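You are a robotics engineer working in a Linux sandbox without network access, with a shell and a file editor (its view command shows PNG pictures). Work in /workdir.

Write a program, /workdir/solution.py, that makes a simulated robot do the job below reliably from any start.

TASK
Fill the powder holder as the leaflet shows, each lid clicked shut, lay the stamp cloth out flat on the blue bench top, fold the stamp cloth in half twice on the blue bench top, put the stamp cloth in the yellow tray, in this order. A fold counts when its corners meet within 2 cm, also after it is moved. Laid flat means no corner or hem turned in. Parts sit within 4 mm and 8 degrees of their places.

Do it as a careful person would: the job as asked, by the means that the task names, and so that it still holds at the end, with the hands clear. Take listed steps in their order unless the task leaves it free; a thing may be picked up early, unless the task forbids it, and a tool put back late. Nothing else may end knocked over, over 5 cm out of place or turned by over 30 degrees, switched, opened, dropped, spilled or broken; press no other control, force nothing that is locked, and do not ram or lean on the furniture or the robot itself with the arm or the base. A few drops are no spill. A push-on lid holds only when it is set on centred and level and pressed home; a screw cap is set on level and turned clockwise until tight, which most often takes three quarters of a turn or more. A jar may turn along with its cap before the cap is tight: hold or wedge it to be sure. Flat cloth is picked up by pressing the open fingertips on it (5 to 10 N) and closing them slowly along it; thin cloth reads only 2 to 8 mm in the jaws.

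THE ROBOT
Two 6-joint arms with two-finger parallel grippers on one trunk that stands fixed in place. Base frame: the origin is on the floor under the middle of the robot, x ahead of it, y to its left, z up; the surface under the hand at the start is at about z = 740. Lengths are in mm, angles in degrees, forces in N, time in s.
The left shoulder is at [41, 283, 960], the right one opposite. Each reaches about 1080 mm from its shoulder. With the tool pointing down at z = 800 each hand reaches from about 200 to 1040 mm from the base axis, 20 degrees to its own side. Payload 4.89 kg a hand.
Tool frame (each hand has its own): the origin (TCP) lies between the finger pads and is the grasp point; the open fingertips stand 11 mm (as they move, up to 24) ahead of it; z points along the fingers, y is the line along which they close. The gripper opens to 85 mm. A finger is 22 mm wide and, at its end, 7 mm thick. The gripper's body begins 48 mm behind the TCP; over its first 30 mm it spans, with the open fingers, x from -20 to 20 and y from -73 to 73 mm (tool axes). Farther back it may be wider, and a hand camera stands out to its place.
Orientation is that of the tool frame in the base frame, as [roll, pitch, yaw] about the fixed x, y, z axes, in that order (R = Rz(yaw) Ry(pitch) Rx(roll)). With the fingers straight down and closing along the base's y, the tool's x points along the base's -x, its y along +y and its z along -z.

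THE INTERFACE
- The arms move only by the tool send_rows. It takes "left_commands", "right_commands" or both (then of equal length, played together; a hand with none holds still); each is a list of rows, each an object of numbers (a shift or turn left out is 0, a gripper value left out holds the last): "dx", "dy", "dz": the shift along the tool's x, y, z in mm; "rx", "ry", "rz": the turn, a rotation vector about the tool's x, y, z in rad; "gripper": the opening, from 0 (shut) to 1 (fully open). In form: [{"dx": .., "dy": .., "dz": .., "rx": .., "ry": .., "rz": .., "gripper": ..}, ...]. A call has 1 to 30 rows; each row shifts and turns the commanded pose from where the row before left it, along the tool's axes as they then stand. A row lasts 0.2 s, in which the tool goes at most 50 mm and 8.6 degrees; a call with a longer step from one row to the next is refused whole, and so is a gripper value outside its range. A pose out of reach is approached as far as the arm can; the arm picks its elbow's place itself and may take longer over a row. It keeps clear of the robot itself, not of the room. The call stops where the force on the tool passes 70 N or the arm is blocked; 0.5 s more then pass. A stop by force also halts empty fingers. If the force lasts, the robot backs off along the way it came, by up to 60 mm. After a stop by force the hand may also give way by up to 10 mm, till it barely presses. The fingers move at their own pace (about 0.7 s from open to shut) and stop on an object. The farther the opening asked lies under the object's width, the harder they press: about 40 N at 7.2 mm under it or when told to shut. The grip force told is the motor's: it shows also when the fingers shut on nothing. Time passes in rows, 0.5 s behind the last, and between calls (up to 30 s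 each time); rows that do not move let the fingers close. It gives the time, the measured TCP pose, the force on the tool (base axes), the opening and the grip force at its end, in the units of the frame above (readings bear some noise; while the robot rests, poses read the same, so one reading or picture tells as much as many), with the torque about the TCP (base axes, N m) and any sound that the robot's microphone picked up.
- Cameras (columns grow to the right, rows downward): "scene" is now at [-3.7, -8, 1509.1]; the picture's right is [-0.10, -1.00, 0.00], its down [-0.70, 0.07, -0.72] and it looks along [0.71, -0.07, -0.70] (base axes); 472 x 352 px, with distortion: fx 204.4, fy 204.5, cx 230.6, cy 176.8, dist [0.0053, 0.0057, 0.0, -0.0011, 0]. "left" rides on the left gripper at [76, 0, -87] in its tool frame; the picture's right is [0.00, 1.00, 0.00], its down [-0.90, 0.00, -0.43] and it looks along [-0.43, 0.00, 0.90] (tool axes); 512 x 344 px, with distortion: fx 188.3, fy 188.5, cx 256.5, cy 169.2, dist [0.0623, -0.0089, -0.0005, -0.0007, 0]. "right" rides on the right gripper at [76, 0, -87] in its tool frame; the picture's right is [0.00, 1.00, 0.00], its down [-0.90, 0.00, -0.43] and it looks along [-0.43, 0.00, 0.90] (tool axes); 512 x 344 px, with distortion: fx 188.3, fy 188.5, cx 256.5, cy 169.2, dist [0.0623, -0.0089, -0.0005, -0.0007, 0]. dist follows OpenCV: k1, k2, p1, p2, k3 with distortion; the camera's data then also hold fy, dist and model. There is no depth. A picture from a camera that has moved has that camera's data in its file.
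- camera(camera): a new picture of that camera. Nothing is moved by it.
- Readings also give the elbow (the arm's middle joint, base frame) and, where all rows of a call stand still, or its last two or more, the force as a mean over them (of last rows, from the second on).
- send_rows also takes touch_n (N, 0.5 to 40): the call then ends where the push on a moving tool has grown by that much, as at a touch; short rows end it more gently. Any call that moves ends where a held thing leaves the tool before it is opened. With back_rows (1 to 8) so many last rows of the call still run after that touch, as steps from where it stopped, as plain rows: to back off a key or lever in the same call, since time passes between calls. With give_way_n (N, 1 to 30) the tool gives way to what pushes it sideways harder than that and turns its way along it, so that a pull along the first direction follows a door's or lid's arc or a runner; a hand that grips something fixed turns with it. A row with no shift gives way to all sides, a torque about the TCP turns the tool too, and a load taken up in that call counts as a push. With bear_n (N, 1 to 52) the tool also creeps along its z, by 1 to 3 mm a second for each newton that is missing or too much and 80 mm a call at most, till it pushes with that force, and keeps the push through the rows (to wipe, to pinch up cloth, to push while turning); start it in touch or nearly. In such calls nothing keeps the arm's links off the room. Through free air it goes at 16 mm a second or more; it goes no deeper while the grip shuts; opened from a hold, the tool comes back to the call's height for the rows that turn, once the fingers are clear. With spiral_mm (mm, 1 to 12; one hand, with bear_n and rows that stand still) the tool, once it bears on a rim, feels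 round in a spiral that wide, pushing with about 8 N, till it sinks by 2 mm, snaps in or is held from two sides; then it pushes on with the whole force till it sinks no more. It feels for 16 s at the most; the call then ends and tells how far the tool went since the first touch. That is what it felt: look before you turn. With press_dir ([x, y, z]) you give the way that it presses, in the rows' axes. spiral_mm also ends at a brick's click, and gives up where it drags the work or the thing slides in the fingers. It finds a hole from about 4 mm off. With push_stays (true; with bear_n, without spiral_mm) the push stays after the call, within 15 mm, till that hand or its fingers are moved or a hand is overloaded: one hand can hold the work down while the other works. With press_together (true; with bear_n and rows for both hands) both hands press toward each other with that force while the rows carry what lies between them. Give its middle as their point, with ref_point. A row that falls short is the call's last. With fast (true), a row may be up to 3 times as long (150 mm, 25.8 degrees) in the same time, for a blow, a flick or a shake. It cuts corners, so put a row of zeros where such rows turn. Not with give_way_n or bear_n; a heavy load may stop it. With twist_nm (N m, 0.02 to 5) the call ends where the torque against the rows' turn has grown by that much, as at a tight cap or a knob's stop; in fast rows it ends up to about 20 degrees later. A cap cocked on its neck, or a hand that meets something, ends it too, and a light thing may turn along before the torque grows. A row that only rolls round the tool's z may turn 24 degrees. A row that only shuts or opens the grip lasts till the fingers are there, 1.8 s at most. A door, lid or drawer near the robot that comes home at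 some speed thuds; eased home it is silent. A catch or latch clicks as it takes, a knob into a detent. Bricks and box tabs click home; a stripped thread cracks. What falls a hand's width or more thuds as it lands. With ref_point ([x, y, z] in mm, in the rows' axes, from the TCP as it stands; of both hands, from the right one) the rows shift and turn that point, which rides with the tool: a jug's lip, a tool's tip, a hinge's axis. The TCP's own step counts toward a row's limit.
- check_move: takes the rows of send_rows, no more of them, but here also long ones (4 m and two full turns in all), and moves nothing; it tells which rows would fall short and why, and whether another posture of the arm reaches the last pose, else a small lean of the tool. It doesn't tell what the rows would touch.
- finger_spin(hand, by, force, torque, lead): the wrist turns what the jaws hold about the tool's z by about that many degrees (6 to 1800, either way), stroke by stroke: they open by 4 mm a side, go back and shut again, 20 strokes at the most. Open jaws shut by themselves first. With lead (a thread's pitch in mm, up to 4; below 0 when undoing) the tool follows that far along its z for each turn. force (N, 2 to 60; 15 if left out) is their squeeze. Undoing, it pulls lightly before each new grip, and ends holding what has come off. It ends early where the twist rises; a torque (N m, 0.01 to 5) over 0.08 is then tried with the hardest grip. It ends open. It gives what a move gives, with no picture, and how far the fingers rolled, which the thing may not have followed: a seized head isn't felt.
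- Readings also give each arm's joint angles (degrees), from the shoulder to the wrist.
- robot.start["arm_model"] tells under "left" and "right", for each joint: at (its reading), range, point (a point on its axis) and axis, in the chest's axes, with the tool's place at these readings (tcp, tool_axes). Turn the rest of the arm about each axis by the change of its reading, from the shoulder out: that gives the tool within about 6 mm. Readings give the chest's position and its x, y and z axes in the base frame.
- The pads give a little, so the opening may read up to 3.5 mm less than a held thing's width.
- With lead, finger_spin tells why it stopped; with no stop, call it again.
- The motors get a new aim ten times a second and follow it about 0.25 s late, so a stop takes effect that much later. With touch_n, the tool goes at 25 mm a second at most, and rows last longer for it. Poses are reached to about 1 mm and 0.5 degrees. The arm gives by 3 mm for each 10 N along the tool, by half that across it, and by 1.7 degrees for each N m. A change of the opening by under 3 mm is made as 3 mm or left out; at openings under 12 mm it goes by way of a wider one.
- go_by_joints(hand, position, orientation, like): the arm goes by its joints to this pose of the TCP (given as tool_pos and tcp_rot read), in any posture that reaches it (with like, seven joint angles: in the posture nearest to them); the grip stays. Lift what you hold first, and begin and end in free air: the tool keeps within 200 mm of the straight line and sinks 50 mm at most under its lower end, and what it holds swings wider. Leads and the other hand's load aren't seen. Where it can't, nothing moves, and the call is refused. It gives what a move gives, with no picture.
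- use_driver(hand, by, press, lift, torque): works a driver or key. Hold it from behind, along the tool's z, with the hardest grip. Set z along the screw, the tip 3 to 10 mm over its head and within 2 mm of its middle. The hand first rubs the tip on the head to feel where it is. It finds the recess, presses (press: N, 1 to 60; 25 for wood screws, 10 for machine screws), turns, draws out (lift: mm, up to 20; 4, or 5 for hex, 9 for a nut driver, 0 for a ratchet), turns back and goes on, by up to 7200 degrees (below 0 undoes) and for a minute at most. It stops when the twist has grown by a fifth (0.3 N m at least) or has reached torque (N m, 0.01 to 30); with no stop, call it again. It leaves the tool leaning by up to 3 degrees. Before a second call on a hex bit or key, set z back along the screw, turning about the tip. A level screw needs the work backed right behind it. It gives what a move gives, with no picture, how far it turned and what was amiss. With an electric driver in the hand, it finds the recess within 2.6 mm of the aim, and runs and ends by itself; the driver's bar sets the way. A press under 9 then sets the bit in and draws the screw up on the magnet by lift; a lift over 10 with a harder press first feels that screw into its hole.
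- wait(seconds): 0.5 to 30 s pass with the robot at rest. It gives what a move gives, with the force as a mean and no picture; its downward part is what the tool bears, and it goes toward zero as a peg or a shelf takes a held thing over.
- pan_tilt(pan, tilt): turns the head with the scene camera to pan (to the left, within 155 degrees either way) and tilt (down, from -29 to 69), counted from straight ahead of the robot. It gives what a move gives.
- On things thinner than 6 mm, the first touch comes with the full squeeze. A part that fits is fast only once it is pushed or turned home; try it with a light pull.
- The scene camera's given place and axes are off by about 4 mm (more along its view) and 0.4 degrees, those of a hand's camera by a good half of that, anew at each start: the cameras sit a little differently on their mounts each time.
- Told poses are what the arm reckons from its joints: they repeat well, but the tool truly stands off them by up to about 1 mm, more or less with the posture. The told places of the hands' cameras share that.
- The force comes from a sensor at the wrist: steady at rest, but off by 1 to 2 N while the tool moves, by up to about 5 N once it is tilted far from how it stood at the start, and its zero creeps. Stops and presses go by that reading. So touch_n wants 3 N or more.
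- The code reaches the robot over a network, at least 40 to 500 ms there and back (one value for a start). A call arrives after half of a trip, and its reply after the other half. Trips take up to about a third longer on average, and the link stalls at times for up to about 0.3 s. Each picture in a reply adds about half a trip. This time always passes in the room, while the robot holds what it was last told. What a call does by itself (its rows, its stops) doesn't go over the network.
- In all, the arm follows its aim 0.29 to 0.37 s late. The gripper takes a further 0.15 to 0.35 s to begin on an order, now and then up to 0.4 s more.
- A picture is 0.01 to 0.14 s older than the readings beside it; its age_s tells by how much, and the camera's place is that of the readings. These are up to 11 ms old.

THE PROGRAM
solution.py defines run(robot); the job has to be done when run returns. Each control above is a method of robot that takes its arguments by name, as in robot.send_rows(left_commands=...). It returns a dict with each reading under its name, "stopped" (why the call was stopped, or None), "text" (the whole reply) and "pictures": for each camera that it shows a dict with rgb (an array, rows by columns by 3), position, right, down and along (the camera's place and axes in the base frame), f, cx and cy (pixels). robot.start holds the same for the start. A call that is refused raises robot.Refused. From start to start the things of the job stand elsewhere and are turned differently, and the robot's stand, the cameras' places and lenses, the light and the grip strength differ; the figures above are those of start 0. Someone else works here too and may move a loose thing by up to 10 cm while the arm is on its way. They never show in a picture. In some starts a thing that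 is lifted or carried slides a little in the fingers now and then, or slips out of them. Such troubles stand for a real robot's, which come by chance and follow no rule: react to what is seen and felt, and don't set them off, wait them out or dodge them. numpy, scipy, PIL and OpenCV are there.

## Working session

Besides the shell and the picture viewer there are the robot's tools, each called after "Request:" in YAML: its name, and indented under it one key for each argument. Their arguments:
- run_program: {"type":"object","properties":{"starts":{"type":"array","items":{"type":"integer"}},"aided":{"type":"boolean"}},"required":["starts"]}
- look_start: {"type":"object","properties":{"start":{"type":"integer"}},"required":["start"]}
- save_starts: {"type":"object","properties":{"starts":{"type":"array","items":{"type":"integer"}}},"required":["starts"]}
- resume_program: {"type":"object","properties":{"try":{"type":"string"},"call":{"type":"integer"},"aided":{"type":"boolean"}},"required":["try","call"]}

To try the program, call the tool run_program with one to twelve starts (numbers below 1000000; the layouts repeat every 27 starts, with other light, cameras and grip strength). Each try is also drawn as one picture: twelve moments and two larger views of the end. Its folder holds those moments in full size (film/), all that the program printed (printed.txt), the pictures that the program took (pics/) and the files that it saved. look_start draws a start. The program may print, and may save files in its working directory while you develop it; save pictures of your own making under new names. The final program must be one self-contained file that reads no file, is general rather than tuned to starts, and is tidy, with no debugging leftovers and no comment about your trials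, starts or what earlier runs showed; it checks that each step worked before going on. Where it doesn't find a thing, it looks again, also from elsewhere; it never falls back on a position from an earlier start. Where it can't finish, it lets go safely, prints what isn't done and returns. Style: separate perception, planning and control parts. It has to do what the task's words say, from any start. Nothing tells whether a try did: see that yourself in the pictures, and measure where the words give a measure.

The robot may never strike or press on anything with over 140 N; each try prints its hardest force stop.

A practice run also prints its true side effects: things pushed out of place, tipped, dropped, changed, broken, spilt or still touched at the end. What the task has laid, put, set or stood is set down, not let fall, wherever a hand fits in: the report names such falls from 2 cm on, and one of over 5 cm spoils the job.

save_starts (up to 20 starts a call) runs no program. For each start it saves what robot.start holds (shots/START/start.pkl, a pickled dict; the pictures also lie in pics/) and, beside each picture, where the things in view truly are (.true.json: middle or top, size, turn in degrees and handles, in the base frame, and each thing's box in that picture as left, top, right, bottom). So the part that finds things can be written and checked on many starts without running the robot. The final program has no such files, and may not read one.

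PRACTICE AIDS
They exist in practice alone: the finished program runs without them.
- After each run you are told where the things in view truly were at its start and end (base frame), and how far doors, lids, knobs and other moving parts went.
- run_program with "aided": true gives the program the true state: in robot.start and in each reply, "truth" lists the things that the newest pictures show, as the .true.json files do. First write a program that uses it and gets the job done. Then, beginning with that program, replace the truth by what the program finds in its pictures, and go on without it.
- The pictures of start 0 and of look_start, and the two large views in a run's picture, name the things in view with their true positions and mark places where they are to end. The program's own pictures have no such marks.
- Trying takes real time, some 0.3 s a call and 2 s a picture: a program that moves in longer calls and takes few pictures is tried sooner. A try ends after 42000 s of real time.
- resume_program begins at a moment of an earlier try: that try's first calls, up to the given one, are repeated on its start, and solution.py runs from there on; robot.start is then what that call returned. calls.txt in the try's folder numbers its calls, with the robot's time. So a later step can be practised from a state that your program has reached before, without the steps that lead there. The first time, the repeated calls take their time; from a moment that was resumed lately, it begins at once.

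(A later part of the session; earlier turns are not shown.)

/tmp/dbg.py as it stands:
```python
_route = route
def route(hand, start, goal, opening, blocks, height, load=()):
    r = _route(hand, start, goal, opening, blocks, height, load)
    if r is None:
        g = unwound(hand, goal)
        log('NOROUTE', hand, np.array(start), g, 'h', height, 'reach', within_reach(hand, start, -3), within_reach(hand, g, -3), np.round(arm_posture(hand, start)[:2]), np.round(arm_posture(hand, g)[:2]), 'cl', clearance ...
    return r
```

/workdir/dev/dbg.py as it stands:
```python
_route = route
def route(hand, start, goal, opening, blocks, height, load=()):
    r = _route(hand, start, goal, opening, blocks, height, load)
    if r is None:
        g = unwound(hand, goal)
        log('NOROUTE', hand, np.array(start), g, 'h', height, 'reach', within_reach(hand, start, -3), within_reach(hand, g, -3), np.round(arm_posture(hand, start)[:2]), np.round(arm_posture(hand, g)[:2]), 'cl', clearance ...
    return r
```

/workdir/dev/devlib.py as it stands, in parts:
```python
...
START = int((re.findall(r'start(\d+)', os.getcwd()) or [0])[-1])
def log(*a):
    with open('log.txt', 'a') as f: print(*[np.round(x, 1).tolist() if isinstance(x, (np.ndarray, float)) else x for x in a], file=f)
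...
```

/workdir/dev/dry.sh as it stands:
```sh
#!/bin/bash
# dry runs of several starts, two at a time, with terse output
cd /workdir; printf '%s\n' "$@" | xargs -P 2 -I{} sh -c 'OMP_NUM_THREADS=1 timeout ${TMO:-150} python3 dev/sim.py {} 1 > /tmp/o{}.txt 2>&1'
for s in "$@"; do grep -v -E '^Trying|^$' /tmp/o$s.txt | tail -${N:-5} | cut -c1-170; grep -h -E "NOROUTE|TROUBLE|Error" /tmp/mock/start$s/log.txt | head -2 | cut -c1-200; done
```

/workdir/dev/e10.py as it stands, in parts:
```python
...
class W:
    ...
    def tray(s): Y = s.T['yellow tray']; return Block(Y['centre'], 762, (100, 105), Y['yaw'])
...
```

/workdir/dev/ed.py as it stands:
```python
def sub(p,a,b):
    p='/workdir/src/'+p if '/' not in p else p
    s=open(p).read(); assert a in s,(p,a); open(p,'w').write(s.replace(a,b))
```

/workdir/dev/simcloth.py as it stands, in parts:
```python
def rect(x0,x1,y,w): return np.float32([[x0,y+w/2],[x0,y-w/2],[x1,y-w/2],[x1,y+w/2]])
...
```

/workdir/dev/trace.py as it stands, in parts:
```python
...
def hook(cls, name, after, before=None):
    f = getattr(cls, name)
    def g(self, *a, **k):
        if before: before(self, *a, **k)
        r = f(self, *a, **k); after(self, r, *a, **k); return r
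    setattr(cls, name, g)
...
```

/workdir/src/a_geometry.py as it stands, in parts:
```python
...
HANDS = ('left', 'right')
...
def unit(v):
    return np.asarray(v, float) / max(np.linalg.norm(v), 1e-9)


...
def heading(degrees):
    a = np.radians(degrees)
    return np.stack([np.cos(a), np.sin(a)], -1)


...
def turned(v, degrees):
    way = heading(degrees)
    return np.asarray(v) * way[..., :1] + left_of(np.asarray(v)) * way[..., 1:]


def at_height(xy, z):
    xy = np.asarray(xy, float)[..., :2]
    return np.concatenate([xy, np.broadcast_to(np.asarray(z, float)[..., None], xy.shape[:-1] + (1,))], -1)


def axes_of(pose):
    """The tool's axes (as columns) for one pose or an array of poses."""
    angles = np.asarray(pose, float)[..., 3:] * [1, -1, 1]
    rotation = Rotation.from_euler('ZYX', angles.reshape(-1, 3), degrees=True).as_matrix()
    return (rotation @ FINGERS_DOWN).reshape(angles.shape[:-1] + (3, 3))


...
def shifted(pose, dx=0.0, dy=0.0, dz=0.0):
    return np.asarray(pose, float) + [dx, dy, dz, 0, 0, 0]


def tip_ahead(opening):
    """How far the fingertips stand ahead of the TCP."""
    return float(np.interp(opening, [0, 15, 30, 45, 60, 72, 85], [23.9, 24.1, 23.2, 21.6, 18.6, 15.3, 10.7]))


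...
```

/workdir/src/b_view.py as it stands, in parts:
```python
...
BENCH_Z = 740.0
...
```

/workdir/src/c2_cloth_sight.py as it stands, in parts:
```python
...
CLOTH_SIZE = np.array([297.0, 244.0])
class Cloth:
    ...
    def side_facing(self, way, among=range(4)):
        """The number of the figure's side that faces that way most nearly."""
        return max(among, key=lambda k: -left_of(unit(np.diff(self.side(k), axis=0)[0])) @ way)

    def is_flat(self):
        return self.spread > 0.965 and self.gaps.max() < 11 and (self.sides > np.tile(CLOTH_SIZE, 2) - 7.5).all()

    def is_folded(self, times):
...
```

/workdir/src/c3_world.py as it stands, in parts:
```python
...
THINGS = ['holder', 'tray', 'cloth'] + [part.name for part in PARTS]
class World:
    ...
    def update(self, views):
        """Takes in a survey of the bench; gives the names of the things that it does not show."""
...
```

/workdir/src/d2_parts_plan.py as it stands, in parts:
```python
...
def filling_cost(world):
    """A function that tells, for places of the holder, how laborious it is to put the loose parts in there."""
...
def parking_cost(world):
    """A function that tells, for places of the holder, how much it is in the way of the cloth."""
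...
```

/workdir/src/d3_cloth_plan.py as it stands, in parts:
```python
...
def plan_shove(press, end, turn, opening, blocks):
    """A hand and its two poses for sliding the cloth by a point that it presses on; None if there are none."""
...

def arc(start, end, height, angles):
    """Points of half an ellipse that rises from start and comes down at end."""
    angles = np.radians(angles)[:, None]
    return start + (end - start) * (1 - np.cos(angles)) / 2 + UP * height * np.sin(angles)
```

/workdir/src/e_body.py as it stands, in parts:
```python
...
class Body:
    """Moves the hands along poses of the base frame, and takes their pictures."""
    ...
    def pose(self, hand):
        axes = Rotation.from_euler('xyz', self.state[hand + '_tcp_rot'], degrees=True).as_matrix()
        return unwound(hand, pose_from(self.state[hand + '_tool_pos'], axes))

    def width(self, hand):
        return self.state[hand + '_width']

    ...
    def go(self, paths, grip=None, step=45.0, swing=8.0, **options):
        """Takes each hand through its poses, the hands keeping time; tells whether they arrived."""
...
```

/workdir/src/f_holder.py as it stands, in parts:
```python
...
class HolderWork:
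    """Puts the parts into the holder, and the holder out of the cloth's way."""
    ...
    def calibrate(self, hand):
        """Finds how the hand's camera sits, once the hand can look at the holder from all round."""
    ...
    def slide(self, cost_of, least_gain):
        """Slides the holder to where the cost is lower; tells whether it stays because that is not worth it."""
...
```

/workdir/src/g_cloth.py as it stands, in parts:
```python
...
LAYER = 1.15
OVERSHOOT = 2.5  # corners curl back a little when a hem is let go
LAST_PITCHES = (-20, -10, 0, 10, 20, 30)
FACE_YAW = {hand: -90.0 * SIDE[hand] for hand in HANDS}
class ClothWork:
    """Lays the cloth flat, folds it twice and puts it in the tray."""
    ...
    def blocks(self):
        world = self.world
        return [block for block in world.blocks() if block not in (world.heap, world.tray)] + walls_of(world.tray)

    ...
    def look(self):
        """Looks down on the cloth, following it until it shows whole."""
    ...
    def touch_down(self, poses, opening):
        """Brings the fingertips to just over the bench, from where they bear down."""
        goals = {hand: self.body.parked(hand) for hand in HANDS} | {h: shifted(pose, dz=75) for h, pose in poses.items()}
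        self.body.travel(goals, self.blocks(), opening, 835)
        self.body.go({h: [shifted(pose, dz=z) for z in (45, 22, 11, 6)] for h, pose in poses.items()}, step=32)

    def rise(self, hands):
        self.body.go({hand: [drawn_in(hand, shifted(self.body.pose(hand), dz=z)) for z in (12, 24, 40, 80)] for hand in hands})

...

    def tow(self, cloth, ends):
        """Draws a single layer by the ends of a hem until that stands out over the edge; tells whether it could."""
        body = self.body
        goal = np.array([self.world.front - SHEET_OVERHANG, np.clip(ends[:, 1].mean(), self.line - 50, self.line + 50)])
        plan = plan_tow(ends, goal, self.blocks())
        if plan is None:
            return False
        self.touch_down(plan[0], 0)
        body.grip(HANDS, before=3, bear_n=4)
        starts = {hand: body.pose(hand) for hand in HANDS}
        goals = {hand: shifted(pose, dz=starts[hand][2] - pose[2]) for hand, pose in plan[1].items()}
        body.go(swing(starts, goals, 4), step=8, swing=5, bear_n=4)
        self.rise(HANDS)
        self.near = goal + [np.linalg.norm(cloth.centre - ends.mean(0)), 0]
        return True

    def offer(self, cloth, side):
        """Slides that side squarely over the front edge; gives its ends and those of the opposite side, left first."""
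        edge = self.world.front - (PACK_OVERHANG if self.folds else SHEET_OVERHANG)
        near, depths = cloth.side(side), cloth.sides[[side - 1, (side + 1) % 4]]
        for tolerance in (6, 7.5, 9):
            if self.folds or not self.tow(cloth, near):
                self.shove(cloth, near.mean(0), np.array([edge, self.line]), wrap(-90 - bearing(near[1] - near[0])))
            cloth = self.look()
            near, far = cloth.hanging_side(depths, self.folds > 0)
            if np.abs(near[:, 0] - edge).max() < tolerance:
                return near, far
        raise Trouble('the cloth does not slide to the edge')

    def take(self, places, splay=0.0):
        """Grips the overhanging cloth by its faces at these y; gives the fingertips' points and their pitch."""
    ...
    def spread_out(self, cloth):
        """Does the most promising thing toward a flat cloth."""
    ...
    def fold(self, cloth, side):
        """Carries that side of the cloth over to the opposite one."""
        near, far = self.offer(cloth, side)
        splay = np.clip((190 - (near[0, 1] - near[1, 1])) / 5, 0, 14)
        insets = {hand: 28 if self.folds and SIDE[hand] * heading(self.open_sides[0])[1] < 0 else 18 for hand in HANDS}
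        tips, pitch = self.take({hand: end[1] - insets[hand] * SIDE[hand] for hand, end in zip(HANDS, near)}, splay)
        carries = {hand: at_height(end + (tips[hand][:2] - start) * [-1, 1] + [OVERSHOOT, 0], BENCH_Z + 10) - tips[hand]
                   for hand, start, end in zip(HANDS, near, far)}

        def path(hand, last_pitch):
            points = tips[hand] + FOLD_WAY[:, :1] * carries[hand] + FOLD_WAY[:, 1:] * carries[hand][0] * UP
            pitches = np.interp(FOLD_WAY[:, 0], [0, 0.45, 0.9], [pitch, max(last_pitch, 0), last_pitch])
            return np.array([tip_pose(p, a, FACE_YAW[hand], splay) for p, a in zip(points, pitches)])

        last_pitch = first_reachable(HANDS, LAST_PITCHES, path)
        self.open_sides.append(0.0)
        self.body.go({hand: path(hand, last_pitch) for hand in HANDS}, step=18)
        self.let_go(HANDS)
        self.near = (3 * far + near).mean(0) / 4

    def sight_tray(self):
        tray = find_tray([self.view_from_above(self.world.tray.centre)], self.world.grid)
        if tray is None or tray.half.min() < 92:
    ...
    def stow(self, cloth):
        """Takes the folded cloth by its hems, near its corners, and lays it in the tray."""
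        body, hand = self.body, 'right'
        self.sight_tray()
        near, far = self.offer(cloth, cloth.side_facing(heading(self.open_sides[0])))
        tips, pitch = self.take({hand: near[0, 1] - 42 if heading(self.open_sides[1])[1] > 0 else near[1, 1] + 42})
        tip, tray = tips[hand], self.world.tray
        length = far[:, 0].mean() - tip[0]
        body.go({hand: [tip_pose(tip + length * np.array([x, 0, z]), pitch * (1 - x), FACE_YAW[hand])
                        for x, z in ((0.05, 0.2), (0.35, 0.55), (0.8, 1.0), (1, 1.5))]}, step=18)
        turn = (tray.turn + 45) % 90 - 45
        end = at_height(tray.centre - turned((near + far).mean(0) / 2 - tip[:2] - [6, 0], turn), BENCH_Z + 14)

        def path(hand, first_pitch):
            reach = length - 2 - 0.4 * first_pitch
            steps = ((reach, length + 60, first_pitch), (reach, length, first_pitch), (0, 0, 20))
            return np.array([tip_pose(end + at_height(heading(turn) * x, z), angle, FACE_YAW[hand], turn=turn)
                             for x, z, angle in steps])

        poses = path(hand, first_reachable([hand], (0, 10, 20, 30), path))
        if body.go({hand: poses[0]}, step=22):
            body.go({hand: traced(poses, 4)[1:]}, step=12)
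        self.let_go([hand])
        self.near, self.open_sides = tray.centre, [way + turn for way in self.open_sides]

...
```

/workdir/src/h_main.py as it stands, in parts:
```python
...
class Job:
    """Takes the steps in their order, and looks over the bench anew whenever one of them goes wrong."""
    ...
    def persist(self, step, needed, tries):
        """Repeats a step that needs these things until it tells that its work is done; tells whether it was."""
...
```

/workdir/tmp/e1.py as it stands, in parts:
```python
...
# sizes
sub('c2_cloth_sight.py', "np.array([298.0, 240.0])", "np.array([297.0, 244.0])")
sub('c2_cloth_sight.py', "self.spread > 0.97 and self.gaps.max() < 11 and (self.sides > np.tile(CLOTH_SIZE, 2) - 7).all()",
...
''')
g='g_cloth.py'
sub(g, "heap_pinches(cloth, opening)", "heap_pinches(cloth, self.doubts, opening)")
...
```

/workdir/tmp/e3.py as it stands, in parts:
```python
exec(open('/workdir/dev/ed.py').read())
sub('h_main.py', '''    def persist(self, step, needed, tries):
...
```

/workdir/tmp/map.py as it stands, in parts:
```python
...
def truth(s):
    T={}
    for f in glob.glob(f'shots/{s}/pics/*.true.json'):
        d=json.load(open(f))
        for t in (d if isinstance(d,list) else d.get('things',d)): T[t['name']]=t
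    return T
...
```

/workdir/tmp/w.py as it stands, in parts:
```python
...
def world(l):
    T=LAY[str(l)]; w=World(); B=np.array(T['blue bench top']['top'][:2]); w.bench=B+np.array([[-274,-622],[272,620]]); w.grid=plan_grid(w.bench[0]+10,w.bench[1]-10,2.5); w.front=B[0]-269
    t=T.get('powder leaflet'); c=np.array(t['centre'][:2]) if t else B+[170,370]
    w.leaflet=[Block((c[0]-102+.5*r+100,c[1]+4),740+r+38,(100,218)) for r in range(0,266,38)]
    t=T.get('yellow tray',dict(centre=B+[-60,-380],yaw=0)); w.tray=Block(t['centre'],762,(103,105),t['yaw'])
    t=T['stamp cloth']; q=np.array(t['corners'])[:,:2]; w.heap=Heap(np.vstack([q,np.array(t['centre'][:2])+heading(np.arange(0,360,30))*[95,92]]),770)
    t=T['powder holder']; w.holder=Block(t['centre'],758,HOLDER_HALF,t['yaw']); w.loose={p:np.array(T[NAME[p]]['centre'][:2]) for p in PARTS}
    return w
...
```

```bash
cd /workdir; cp src/g_cloth.py dev/g_cloth_019.py.txt; cat > /tmp/e.py <<'E'
exec(open('/workdir/dev/ed.py').read())
sub('g_cloth.py', """OVERSHOOT = 2.5  # corners curl back a little when a hem is let go
LAST_PITCHES = (-20, -10, 0, 10, 20, 30)""", """FOLD_TRIMS = (1.5, -4.5)  # a single hem that is let go falls short; a doubled one falls farther
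LAST_PITCHES = (-20, -10, 0, 10, 20, 30)""")
sub('g_cloth.py', """    def tow(self, cloth, ends):""", """    def smooth(self, corners, centre, height):
        \"\"\"Sweeps a fingertip out over each corner at that height, which lays it down if it stands up.\"\"\"
        for corner in corners:
            way = unit(corner - centre)
            plan = plan_shove(corner - 44 * way, corner + 10 * way, 0, 0, self.blocks())
            if plan is not None:
                hand, poses = plan
                self.touch_down({hand: shifted(poses[0], dz=height - 3)}, 0)
                self.body.go({hand: [shifted(pose, dz=height) for pose in poses]}, step=10)
                self.rise([hand])

    def tow(self, cloth, ends):""")
sub('g_cloth.py', """        carries = {hand: at_height(end + (tips[hand][:2] - start) * [-1, 1] + [OVERSHOOT, 0], BENCH_Z + 10) - tips[hand]
""", """        trim = [FOLD_TRIMS[self.folds], 0]
        carries = {hand: at_height(end + (tips[hand][:2] - start) * [-1, 1] + trim, BENCH_Z + 10) - tips[hand]
""")
sub('g_cloth.py', """        self.near = (3 * far + near).mean(0) / 4
""", """        self.near = (3 * far + near).mean(0) / 4
        corners = [far[int(heading(self.open_sides[0])[1] < 0)]] if self.folds else far
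        self.smooth(corners, self.near, SWEEP_HEIGHTS[self.folds + 1])
""")
sub('g_cloth.py', """LAST_PITCHES = (-20""", """SWEEP_HEIGHTS = (3.0, 4.5, 8.0)
LAST_PITCHES = (-20""")
sub('g_cloth.py', """        \"\"\"Takes the folded cloth by its hems, near its corners, and lays it in the tray.\"\"\"""", """        \"\"\"Takes the folded cloth by the shorter of its open sides, and lays it in the tray.\"\"\"""")
sub('g_cloth.py', """        near, far = self.offer(cloth, cloth.side_facing(heading(self.open_sides[0])))
        tips, pitch = self.take({hand: near[0, 1] - 42 if heading(self.open_sides[1])[1] > 0 else near[1, 1] + 42})
""", """        near, far = self.offer(cloth, cloth.side_facing(heading(self.open_sides).sum(0), (1, 3)))
        tips, pitch = self.take({hand: near[:, 1].mean() + 5 * heading(self.open_sides)[:, 1].sum()})
""")
sub('g_cloth.py', """        cloth = self.look()
        if cloth.is_flat() and (self.folds == 0""", """        cloth = self.look()
        if cloth.is_spread() and cloth.gaps.max() > CURLED:
            self.smooth(cloth.corners[cloth.gaps > CURLED], cloth.centre, SWEEP_HEIGHTS[0])
            cloth = self.look()
        if cloth.is_flat() and (self.folds == 0""")
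sub('g_cloth.py', """LAST_PITCHES = (-20""", """CURLED = 5.0
LAST_PITCHES = (-20""")
sub('c2_cloth_sight.py', """    def is_flat(self):
        return self.spread > 0.965 and self.gaps.max() < 11 and (self.sides > np.tile(CLOTH_SIZE, 2) - 7.5).all()
""", """    def is_spread(self):
        return self.spread > 0.94 and self.gaps.max() < 24

    def is_flat(self):
        return self.spread > 0.965 and self.gaps.max() < 11 and (self.sides > np.tile(CLOTH_SIZE, 2) - 7.5).all()
""")
s=open('/workdir/src/d3_cloth_plan.py').read(); i=s.index('\n\ndef arc('); open('/workdir/src/d3_cloth_plan.py','w').write(s[:i])
E
python3 /tmp/e.py; grep -n "arc(" src/*.py | head; tail -3 src/d3_cloth_plan.py
cat > dev/x20.py <<'E'
# ---- experiment: cloth only, looks round each smoothing, repeated cycles
def fill_(self):
    work = HolderWork(self.body, self.world)
    self.persist(lambda: True, THINGS, 2)
    self.persist(lambda: work.slide(parking_cost(self.world), 0.2), ['holder'], 5)
    return True
Job.fill_holder = fill_
def corners_(b):
    t = truth(b).get('stamp cloth'); return None if not t else np.array(t['own_corners'])
def presmooth(s, corners, centre, h):
    if h > 3.2: s.look()
    else:
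        c, q = NOW['cloth'], corners_(s.body)
        if q is not None: log('  gaps', [float(c.gaps[np.linalg.norm(c.corners - p[:2], axis=1).argmin()].round(1)) for p in q])
    log('SMOOTH', h, (np.array(corners) - [s.world.front, 0]).round().astype(int).tolist())
hook(ClothWork, 'smooth', lambda *a: 0, presmooth)
hook(ClothWork, 'look', lambda s, c: NOW.update(cloth=c))
if START % 2: SWEEP_HEIGHTS = (2.2, 3.4, 6.0)
def hang_(s, tag):
    s.body.look('right'); q = corners_(s.body); p = s.body.pose('right'); tip = p[:3] + tip_ahead(0) * axes_of(p)[:, 2]
    if q is not None: log('  ', tag, turned((q - tip)[:, :2], -((s.world.tray.turn + 45) % 90 - 45)).round().astype(int).tolist(), (q - tip)[:, 2].round().astype(int).tolist())
_go = Body.go
def go_(self, paths, *a, **k):
    r = _go(self, paths, *a, **k)
    if NOW.get('step') == 'stow' and k.get('step') in (22, 12) and self.width('right') < 12: hang_(NOW['work'], 'hang' if k['step'] == 22 else 'laid')
    return r
Body.go = go_
_adv2 = ClothWork.advance
def adv2(self):
    NOW['work'] = self
    if _adv2(self):
        if self.body.state['clock'] - NOW['t0'] > LIMIT - 250: return True
        self.folds = None; self.spread_out(NOW['cloth'])
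    return False
ClothWork.advance = adv2
LIMIT = 650
E
bash dev/build.sh dev/trace.py dev/trace2.py dev/dbg.py dev/x20.py; SKIP=1 TMO=200 N=3 timeout 420 dev/dry.sh 0 4 6 9; grep -v survey /tmp/mock/start0/log.txt | cut -c1-150 | head -50
```

```text
    """The first option whose poses, given by poses_of(hand, option), these hands can all reach."""
    return next((option for option in options if all(within_reach(hand, poses_of(hand, option), spare).all()
                                                     for hand in hands)), options[-1])
The job is done.
0 calls 224 pics 40 clock 528 cpu 28 placed 10
The job is done.
4 calls 226 pics 42 clock 535 cpu 27 placed 10
The job is done.
6 calls 224 pics 40 clock 531 cpu 28 placed 10
The job is done.
9 calls 224 pics 40 clock 528 cpu 27 placed 10
CLOTH line 10.0 mounts ['left', 'right']
L00 p7 t12 0.418 [134,162,252,190] g15 | 
  pinch ('hem', [[23.0, -119.0], [211.0, -178.0]], [[-30.0, 10.0], [-8.0, -10.0]])
  trail [1.2, 1.2] 
L01 p8 t45 0.797 [222,234,280,239] g22 | 
  pinch ('hem', [[238.0, -96.0], [28.0, -87.0]], [[-3.0, 10.0], [-1.0, 20.0]])
  trail [1.2, 1.2] 
L02 p9 t78 0.940 [281,242,281,242] g1 | 
LAY_BY_HEM
L03 p10 t91 0.937 [280,243,280,242] g1 | 
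  take 65 [1.2, 1.2] [0, 0]
  trail [1.2, 1.2] 
L04 p11 t120 0.989 [295,242,297,242] g2 | 
FOLD
L05 p12 t132 0.990 [296,243,296,242] g2 | 
  take 65 [1.2, 1.2] [0, 0]
  end [261, 113, 10, 0, 1.2] [261, -94, 10, 0, 1.2]
L06 p14 t153 0.989 [296,242,295,243] g2 | 
SMOOTH 4.5 [[276, 131], [276, -112]]
L07 p15 t172 0.497 [244,148,244,148] g2 | 
FOLD
  shove [-229.0, -122.0] 90
L08 p16 t185 0.493 [242,148,242,148] g2 | 
  take 65 [2.4, 2.4] [0, 0]
  end [188, 66, 10, -20, 2.4] [187, -36, 10, -20, 2.4]
L09 p17 t202 0.495 [243,148,243,148] g2 | 
SMOOTH 8.0 [[216, 84]]
L10 p18 t213 0.247 [148,121,148,121] g2 | 
STOW
  shove [-183.0, -74.0] 90
L11 p20 t229 0.246 [147,121,147,121] g2 | 
  take 65 [4.8] [0]
  end [251, -422, 14, 20, 4.8]
L12 p23 t257 0.233 [144,117,144,118] g2 | 
DONE
  pinch ('corner', [[242.0, -393.0]], [[-46.0, 0.0]])
  trail [44.00000000000001, 4.8] 
L13 p24 t285 0.384 [201,213,120,155] g4 | 
  pinch ('heap', [[47.0, 19.0], [124.0, -74.0]], [[-20.0, 0.0], [83.0, 10.0]])
  trail [1.2, 1.2] 
L14 p25 t316 0.796 [222,233,279,239] g22 | 
  pinch ('hem', [[239.0, -95.0], [27.0, -87.0]], [[-3.0, 10.0], [-2.0, 20.0]])
  trail [1.2, 1.2] 
L15 p26 t349 0.940 [281,242,281,242] g1 | 
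LAY_BY_HEM
L16 p27 t362 0.936 [280,242,280,242] g2 | 
  take 65 [1.2, 1.2] [0, 0]
  trail [1.2, 1.2] 
L17 p28 t391 0.988 [295,242,295,242] g1 | 
FOLD
```

```bash
cd /workdir; for s in 0 4 6 9; do grep -A1 STOW /tmp/mock/start$s/log.txt | grep shove | tr '\n' ' '; done; echo; grep -n "self.Q\b\|s\.Q *=\|r\.Q *=" dev/simcloth.py | head -20; TMO=200 N=3 timeout 420 dev/dry.sh 3 11;  grep -A1 STOW /tmp/mock/start3/log.txt /tmp/mock/start11/log.txt | grep shove; head -8 /tmp/mock/start3/log.txt | cut -c1-150
```

```text
  shove [-183.0, -74.0] 90   shove [-183.0, -74.0] 90   shove [-183.0, -73.0] 90   shove [-183.0, -75.0] 90   shove [-182.0, -74.0] 90   shove [-182.0, -74.0] 90   shove [-182.0, -74.0] 90   shove [-182.0, -74.0] 90 
6:def moved(s,c,p,g,t=0,sp=0): r.Q=np.float32(g+turned(r.Q-p,t))
10:    if len(y)==1: s.lays=0; r.Q=np.float32([[F+290,s.line],[F+100,s.line+100],[F+20,s.line+10],[F+120,s.line-110]]); return
11:    r.Q=np.float32([[F+30,s.line+150],[F+12,s.line-130],[F+252,s.line-140],[F+255,s.line+60],[F+200,s.line+100]]) if s.lays==1 else rect(F+8,F+(290 if s.lays==2 else 305),s.line,244)
14:    lo,hi=r.Q.min(0),r.Q.max(0); r.Q=rect((lo[0]+hi[0])/2,hi[0],(lo[1]+hi[1])/2,hi[1]-lo[1]); r.layers*=2; r.nf=getattr(r,'nf',0)+1
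Not done: put in the champagne jar, put in the white jar, put in the teal jar, put in the ruby jar, shut the gold lid, shut the white lid, shut the teal lid, shut the red
3 calls 268 pics 54 clock 688 cpu 57 placed 0
    if self.body.state['clock'] - NOW['t0'] > LIMIT: raise RuntimeError('time limit')
RuntimeError: time limit
Not done: put in the champagne jar, put in the white jar, put in the teal jar, put in the ruby jar, shut the gold lid, shut the white lid, shut the teal lid, shut the red
11 calls 284 pics 57 clock 717 cpu 57 placed 0
    if self.body.state['clock'] - NOW['t0'] > LIMIT: raise RuntimeError('time limit')
RuntimeError: time limit
survey [] pic 6 front 600.5 worst 0
mount right [-3.37, -0.28, -2.94, 0.47, 0.03, -0.0]
holder [1017.0, -119.0] -101 ? cost 0.0 t 36
holder [1017.0, -119.0] -101 ? cost 0.0 t 36
CLOTH line 20.0 mounts ['right']
L00 p13 t40 0.398 [134,178,205,182] g10 | 
  pinch ('heap', [[199.0, -109.0], [175.0, -249.0]], [[-143.0, -10.0], [124.0, 10.0]])
L01 p14 t55 0.398 [133,179,205,181] g11 | 
```

```bash
cd /workdir; sed -n '/def calibrate/,/def [a-z_]*(self/p' src/f_holder.py; grep -n "calibrate" src/*.py; grep -h "CLOTH line" runs/01[789]*/log.txt | cut -d' ' -f4- | sort | uniq -c; sed -n 1,22p dev/simcloth.py | cut -c1-260
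```

```text
    def calibrate(self, hand):
        """Finds how the hand's camera sits, once the hand can look at the holder from all round."""
        body, world = self.body, self.world
        if hand in body.mount or self.calibrations[hand] == 2:
            return
        dots = at_height(world.holder.at(DOTS[1:5]), HOLDER_Z)
        target = dots[arm_posture(hand, pose_with(np.zeros(3), dots, 0))[0].argmin()]
        low, high = (look_poses(hand, target, z, world.blocks()) for z in (SIGHT_Z, SIGHT_Z + 75))
        if not len(high) or not len(low) or np.ptp(low[:, 3]) < 140:
            return
        yaws = np.linspace(max(low[0, 3], low[-1, 3] - 270), low[-1, 3], 4)
        views = []
        for poses, yaw in list(zip((low, high, high, low), yaws))[::1 if body.pose(hand)[3] < yaws.mean() else -1]:
            body.go_alone(hand, poses[np.abs(poses[:, 3] - yaw).argmin()], world.blocks(), OPEN)
            views.append(body.look(hand))
        self.calibrations[hand] += 1
        mount = fit_mount(views, world.holder)
        if mount is None:
            raise Trouble('the holder is not where it was')
        body.mount[hand] = mount

    def sight_holder(self, hand, near):
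src/f_holder.py:37:    def calibrate(self, hand):
src/f_holder.py:98:        self.calibrate(hand)
src/f_holder.py:115:        self.calibrate(hand)
      1 mounts ['left']
     34 mounts ['right', 'left']
def rect(x0,x1,y,w): return np.float32([[x0,y+w/2],[x0,y-w/2],[x1,y-w/2],[x1,y+w/2]])
def patch(name,f):
    o=getattr(G['ClothWork'],name)
    def g(s,*a,**k): v=o(s,*a,**k); f(s,*a,**k); return v
    setattr(G['ClothWork'],name,g)
def moved(s,c,p,g,t=0,sp=0): r.Q=np.float32(g+turned(r.Q-p,t))
patch('shove',moved); patch('tow',lambda s,c,e:moved(s,c,e.mean(0),np.array([F-20,np.clip(e[:,1].mean(),s.line-50,s.line+50)]),wrap(-90-bearing(e[1]-e[0]))))
def trailed(s,y,sp,l):
    s.lays=getattr(s,'lays',0)+1; r.layers=1
    if len(y)==1: s.lays=0; r.Q=np.float32([[F+290,s.line],[F+100,s.line+100],[F+20,s.line+10],[F+120,s.line-110]]); return
    r.Q=np.float32([[F+30,s.line+150],[F+12,s.line-130],[F+252,s.line-140],[F+255,s.line+60],[F+200,s.line+100]]) if s.lays==1 else rect(F+8,F+(290 if s.lays==2 else 305),s.line,244)
patch('trail',trailed)
def folded(s,c,k):
    lo,hi=r.Q.min(0),r.Q.max(0); r.Q=rect((lo[0]+hi[0])/2,hi[0],(lo[1]+hi[1])/2,hi[1]-lo[1]); r.layers*=2; r.nf=getattr(r,'nf',0)+1
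    if r.nf==int(os.environ.get('BAD',0)): r.Q[:2,0]-=16; s.lays=1
patch('fold',folded)
patch('stow',lambda s,c:setattr(r,'Q',np.float32(r.Q-r.Q.mean(0)+r.Y.centre)) or (os.environ.get('BAD')=='3' and not getattr(r,'bad',0) and (setattr(r,'bad',1),setattr(r,'Q',np.float32((r.Q-r.Y.centre)*1.1+r.Y.centre)))))
_grip=R.grip
def grip(s,h,w,p,M):
    if w<1 and s.s[h+'_width']>12 and len(r.P)==sum(f[2]>742 for f in r.P.values()) and s.H.gap(p+M[:,2]*21)>0 and Heap(s.Q,0).gap(p+M[:,2]*21)<30 and p[2]<790: s.s[h+'_width']=1.2*s.layers; return
    _grip(s,h,w,p,M)
R.grip=grip
```

```bash
cd /workdir; python3 - <<'E'
s=open('dev/x20.py').read()
s=s.replace("""    self.persist(lambda: work.slide(parking_cost""","""    self.persist(lambda: work.slide(filling_cost(self.world), 0.7), ['holder'], 5)
    self.persist(lambda: [work.calibrate(h) for h in HANDS], ['holder'], 3)
    self.persist(lambda: work.slide(parking_cost""")
open('dev/x20.py','w').write(s)
s=open('dev/simcloth.py').read()
s=s.replace("else rect(F+8,F+(290 if s.lays==2 else 305),s.line,244)","else rect(F+8,F+(237 if s.lays==2 else 252),s.line,297) if os.environ.get('B') else rect(F+8,F+(290 if s.lays==2 else 305),s.line,244)")
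open('dev/simcloth.py','w').write(s)
E
bash dev/build.sh dev/trace.py dev/trace2.py dev/dbg.py dev/x20.py; B=1 SKIP=1 TMO=200 N=1 timeout 420 dev/dry.sh 0 4; sed -n '/^FOLD/,/DONE/p' /tmp/mock/start0/log.txt | cut -c1-150 | head -24;  TMO=200 N=1 timeout 420 dev/dry.sh 3 11; grep "CLOTH line" /tmp/mock/start{3,11}/log.txt
```

```text
0 calls 224 pics 40 clock 530 cpu 28 placed 10
4 calls 226 pics 42 clock 537 cpu 29 placed 10
FOLD
L05 p12 t130 0.988 [296,242,296,242] g2 | 
  take 65 [1.2, 1.2] [0, 0]
  end [207, 140, 10, -20, 1.2] [207, -120, 10, -20, 1.2]
L06 p13 t148 0.989 [296,242,296,242] g2 | 
SMOOTH 4.5 [[222, 158], [222, -138]]
L07 p14 t167 0.493 [296,121,296,121] g2 | 
FOLD
  shove [-189.0, -148.0] 90
L08 p15 t180 0.491 [295,120,295,121] g2 | 
  take 65 [2.4, 2.4] [0, 0]
  end [241, 52, 10, -10, 2.4] [241, -22, 10, -10, 2.4]
L09 p17 t201 0.492 [296,120,296,120] g2 | 
SMOOTH 8.0 [[269, 70]]
L10 p18 t211 0.246 [148,121,148,120] g2 | 
STOW
  shove [-297.0, -0.0] 180
L11 p20 t231 0.244 [147,120,147,120] g1 | 
  take 65 [4.8] [0]
  end [250, -432, 14, 20, 4.8]
L12 p23 t258 0.230 [142,116,143,117] g3 | 
DONE
FOLD
L18 p29 t403 0.988 [296,242,296,242] g2 | 
3 calls 287 pics 61 clock 730 cpu 73 placed 0
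    if self.body.state['clock'] - NOW['t0'] > LIMIT: raise RuntimeError('time limit')
RuntimeError: time limit
11 calls 297 pics 63 clock 748 cpu 77 placed 0
    if self.body.state['clock'] - NOW['t0'] > LIMIT: raise RuntimeError('time limit')
RuntimeError: time limit
/tmp/mock/start3/log.txt:CLOTH line 20.0 mounts ['right', 'left']
/tmp/mock/start11/log.txt:CLOTH line 10.0 mounts ['right', 'left']
```

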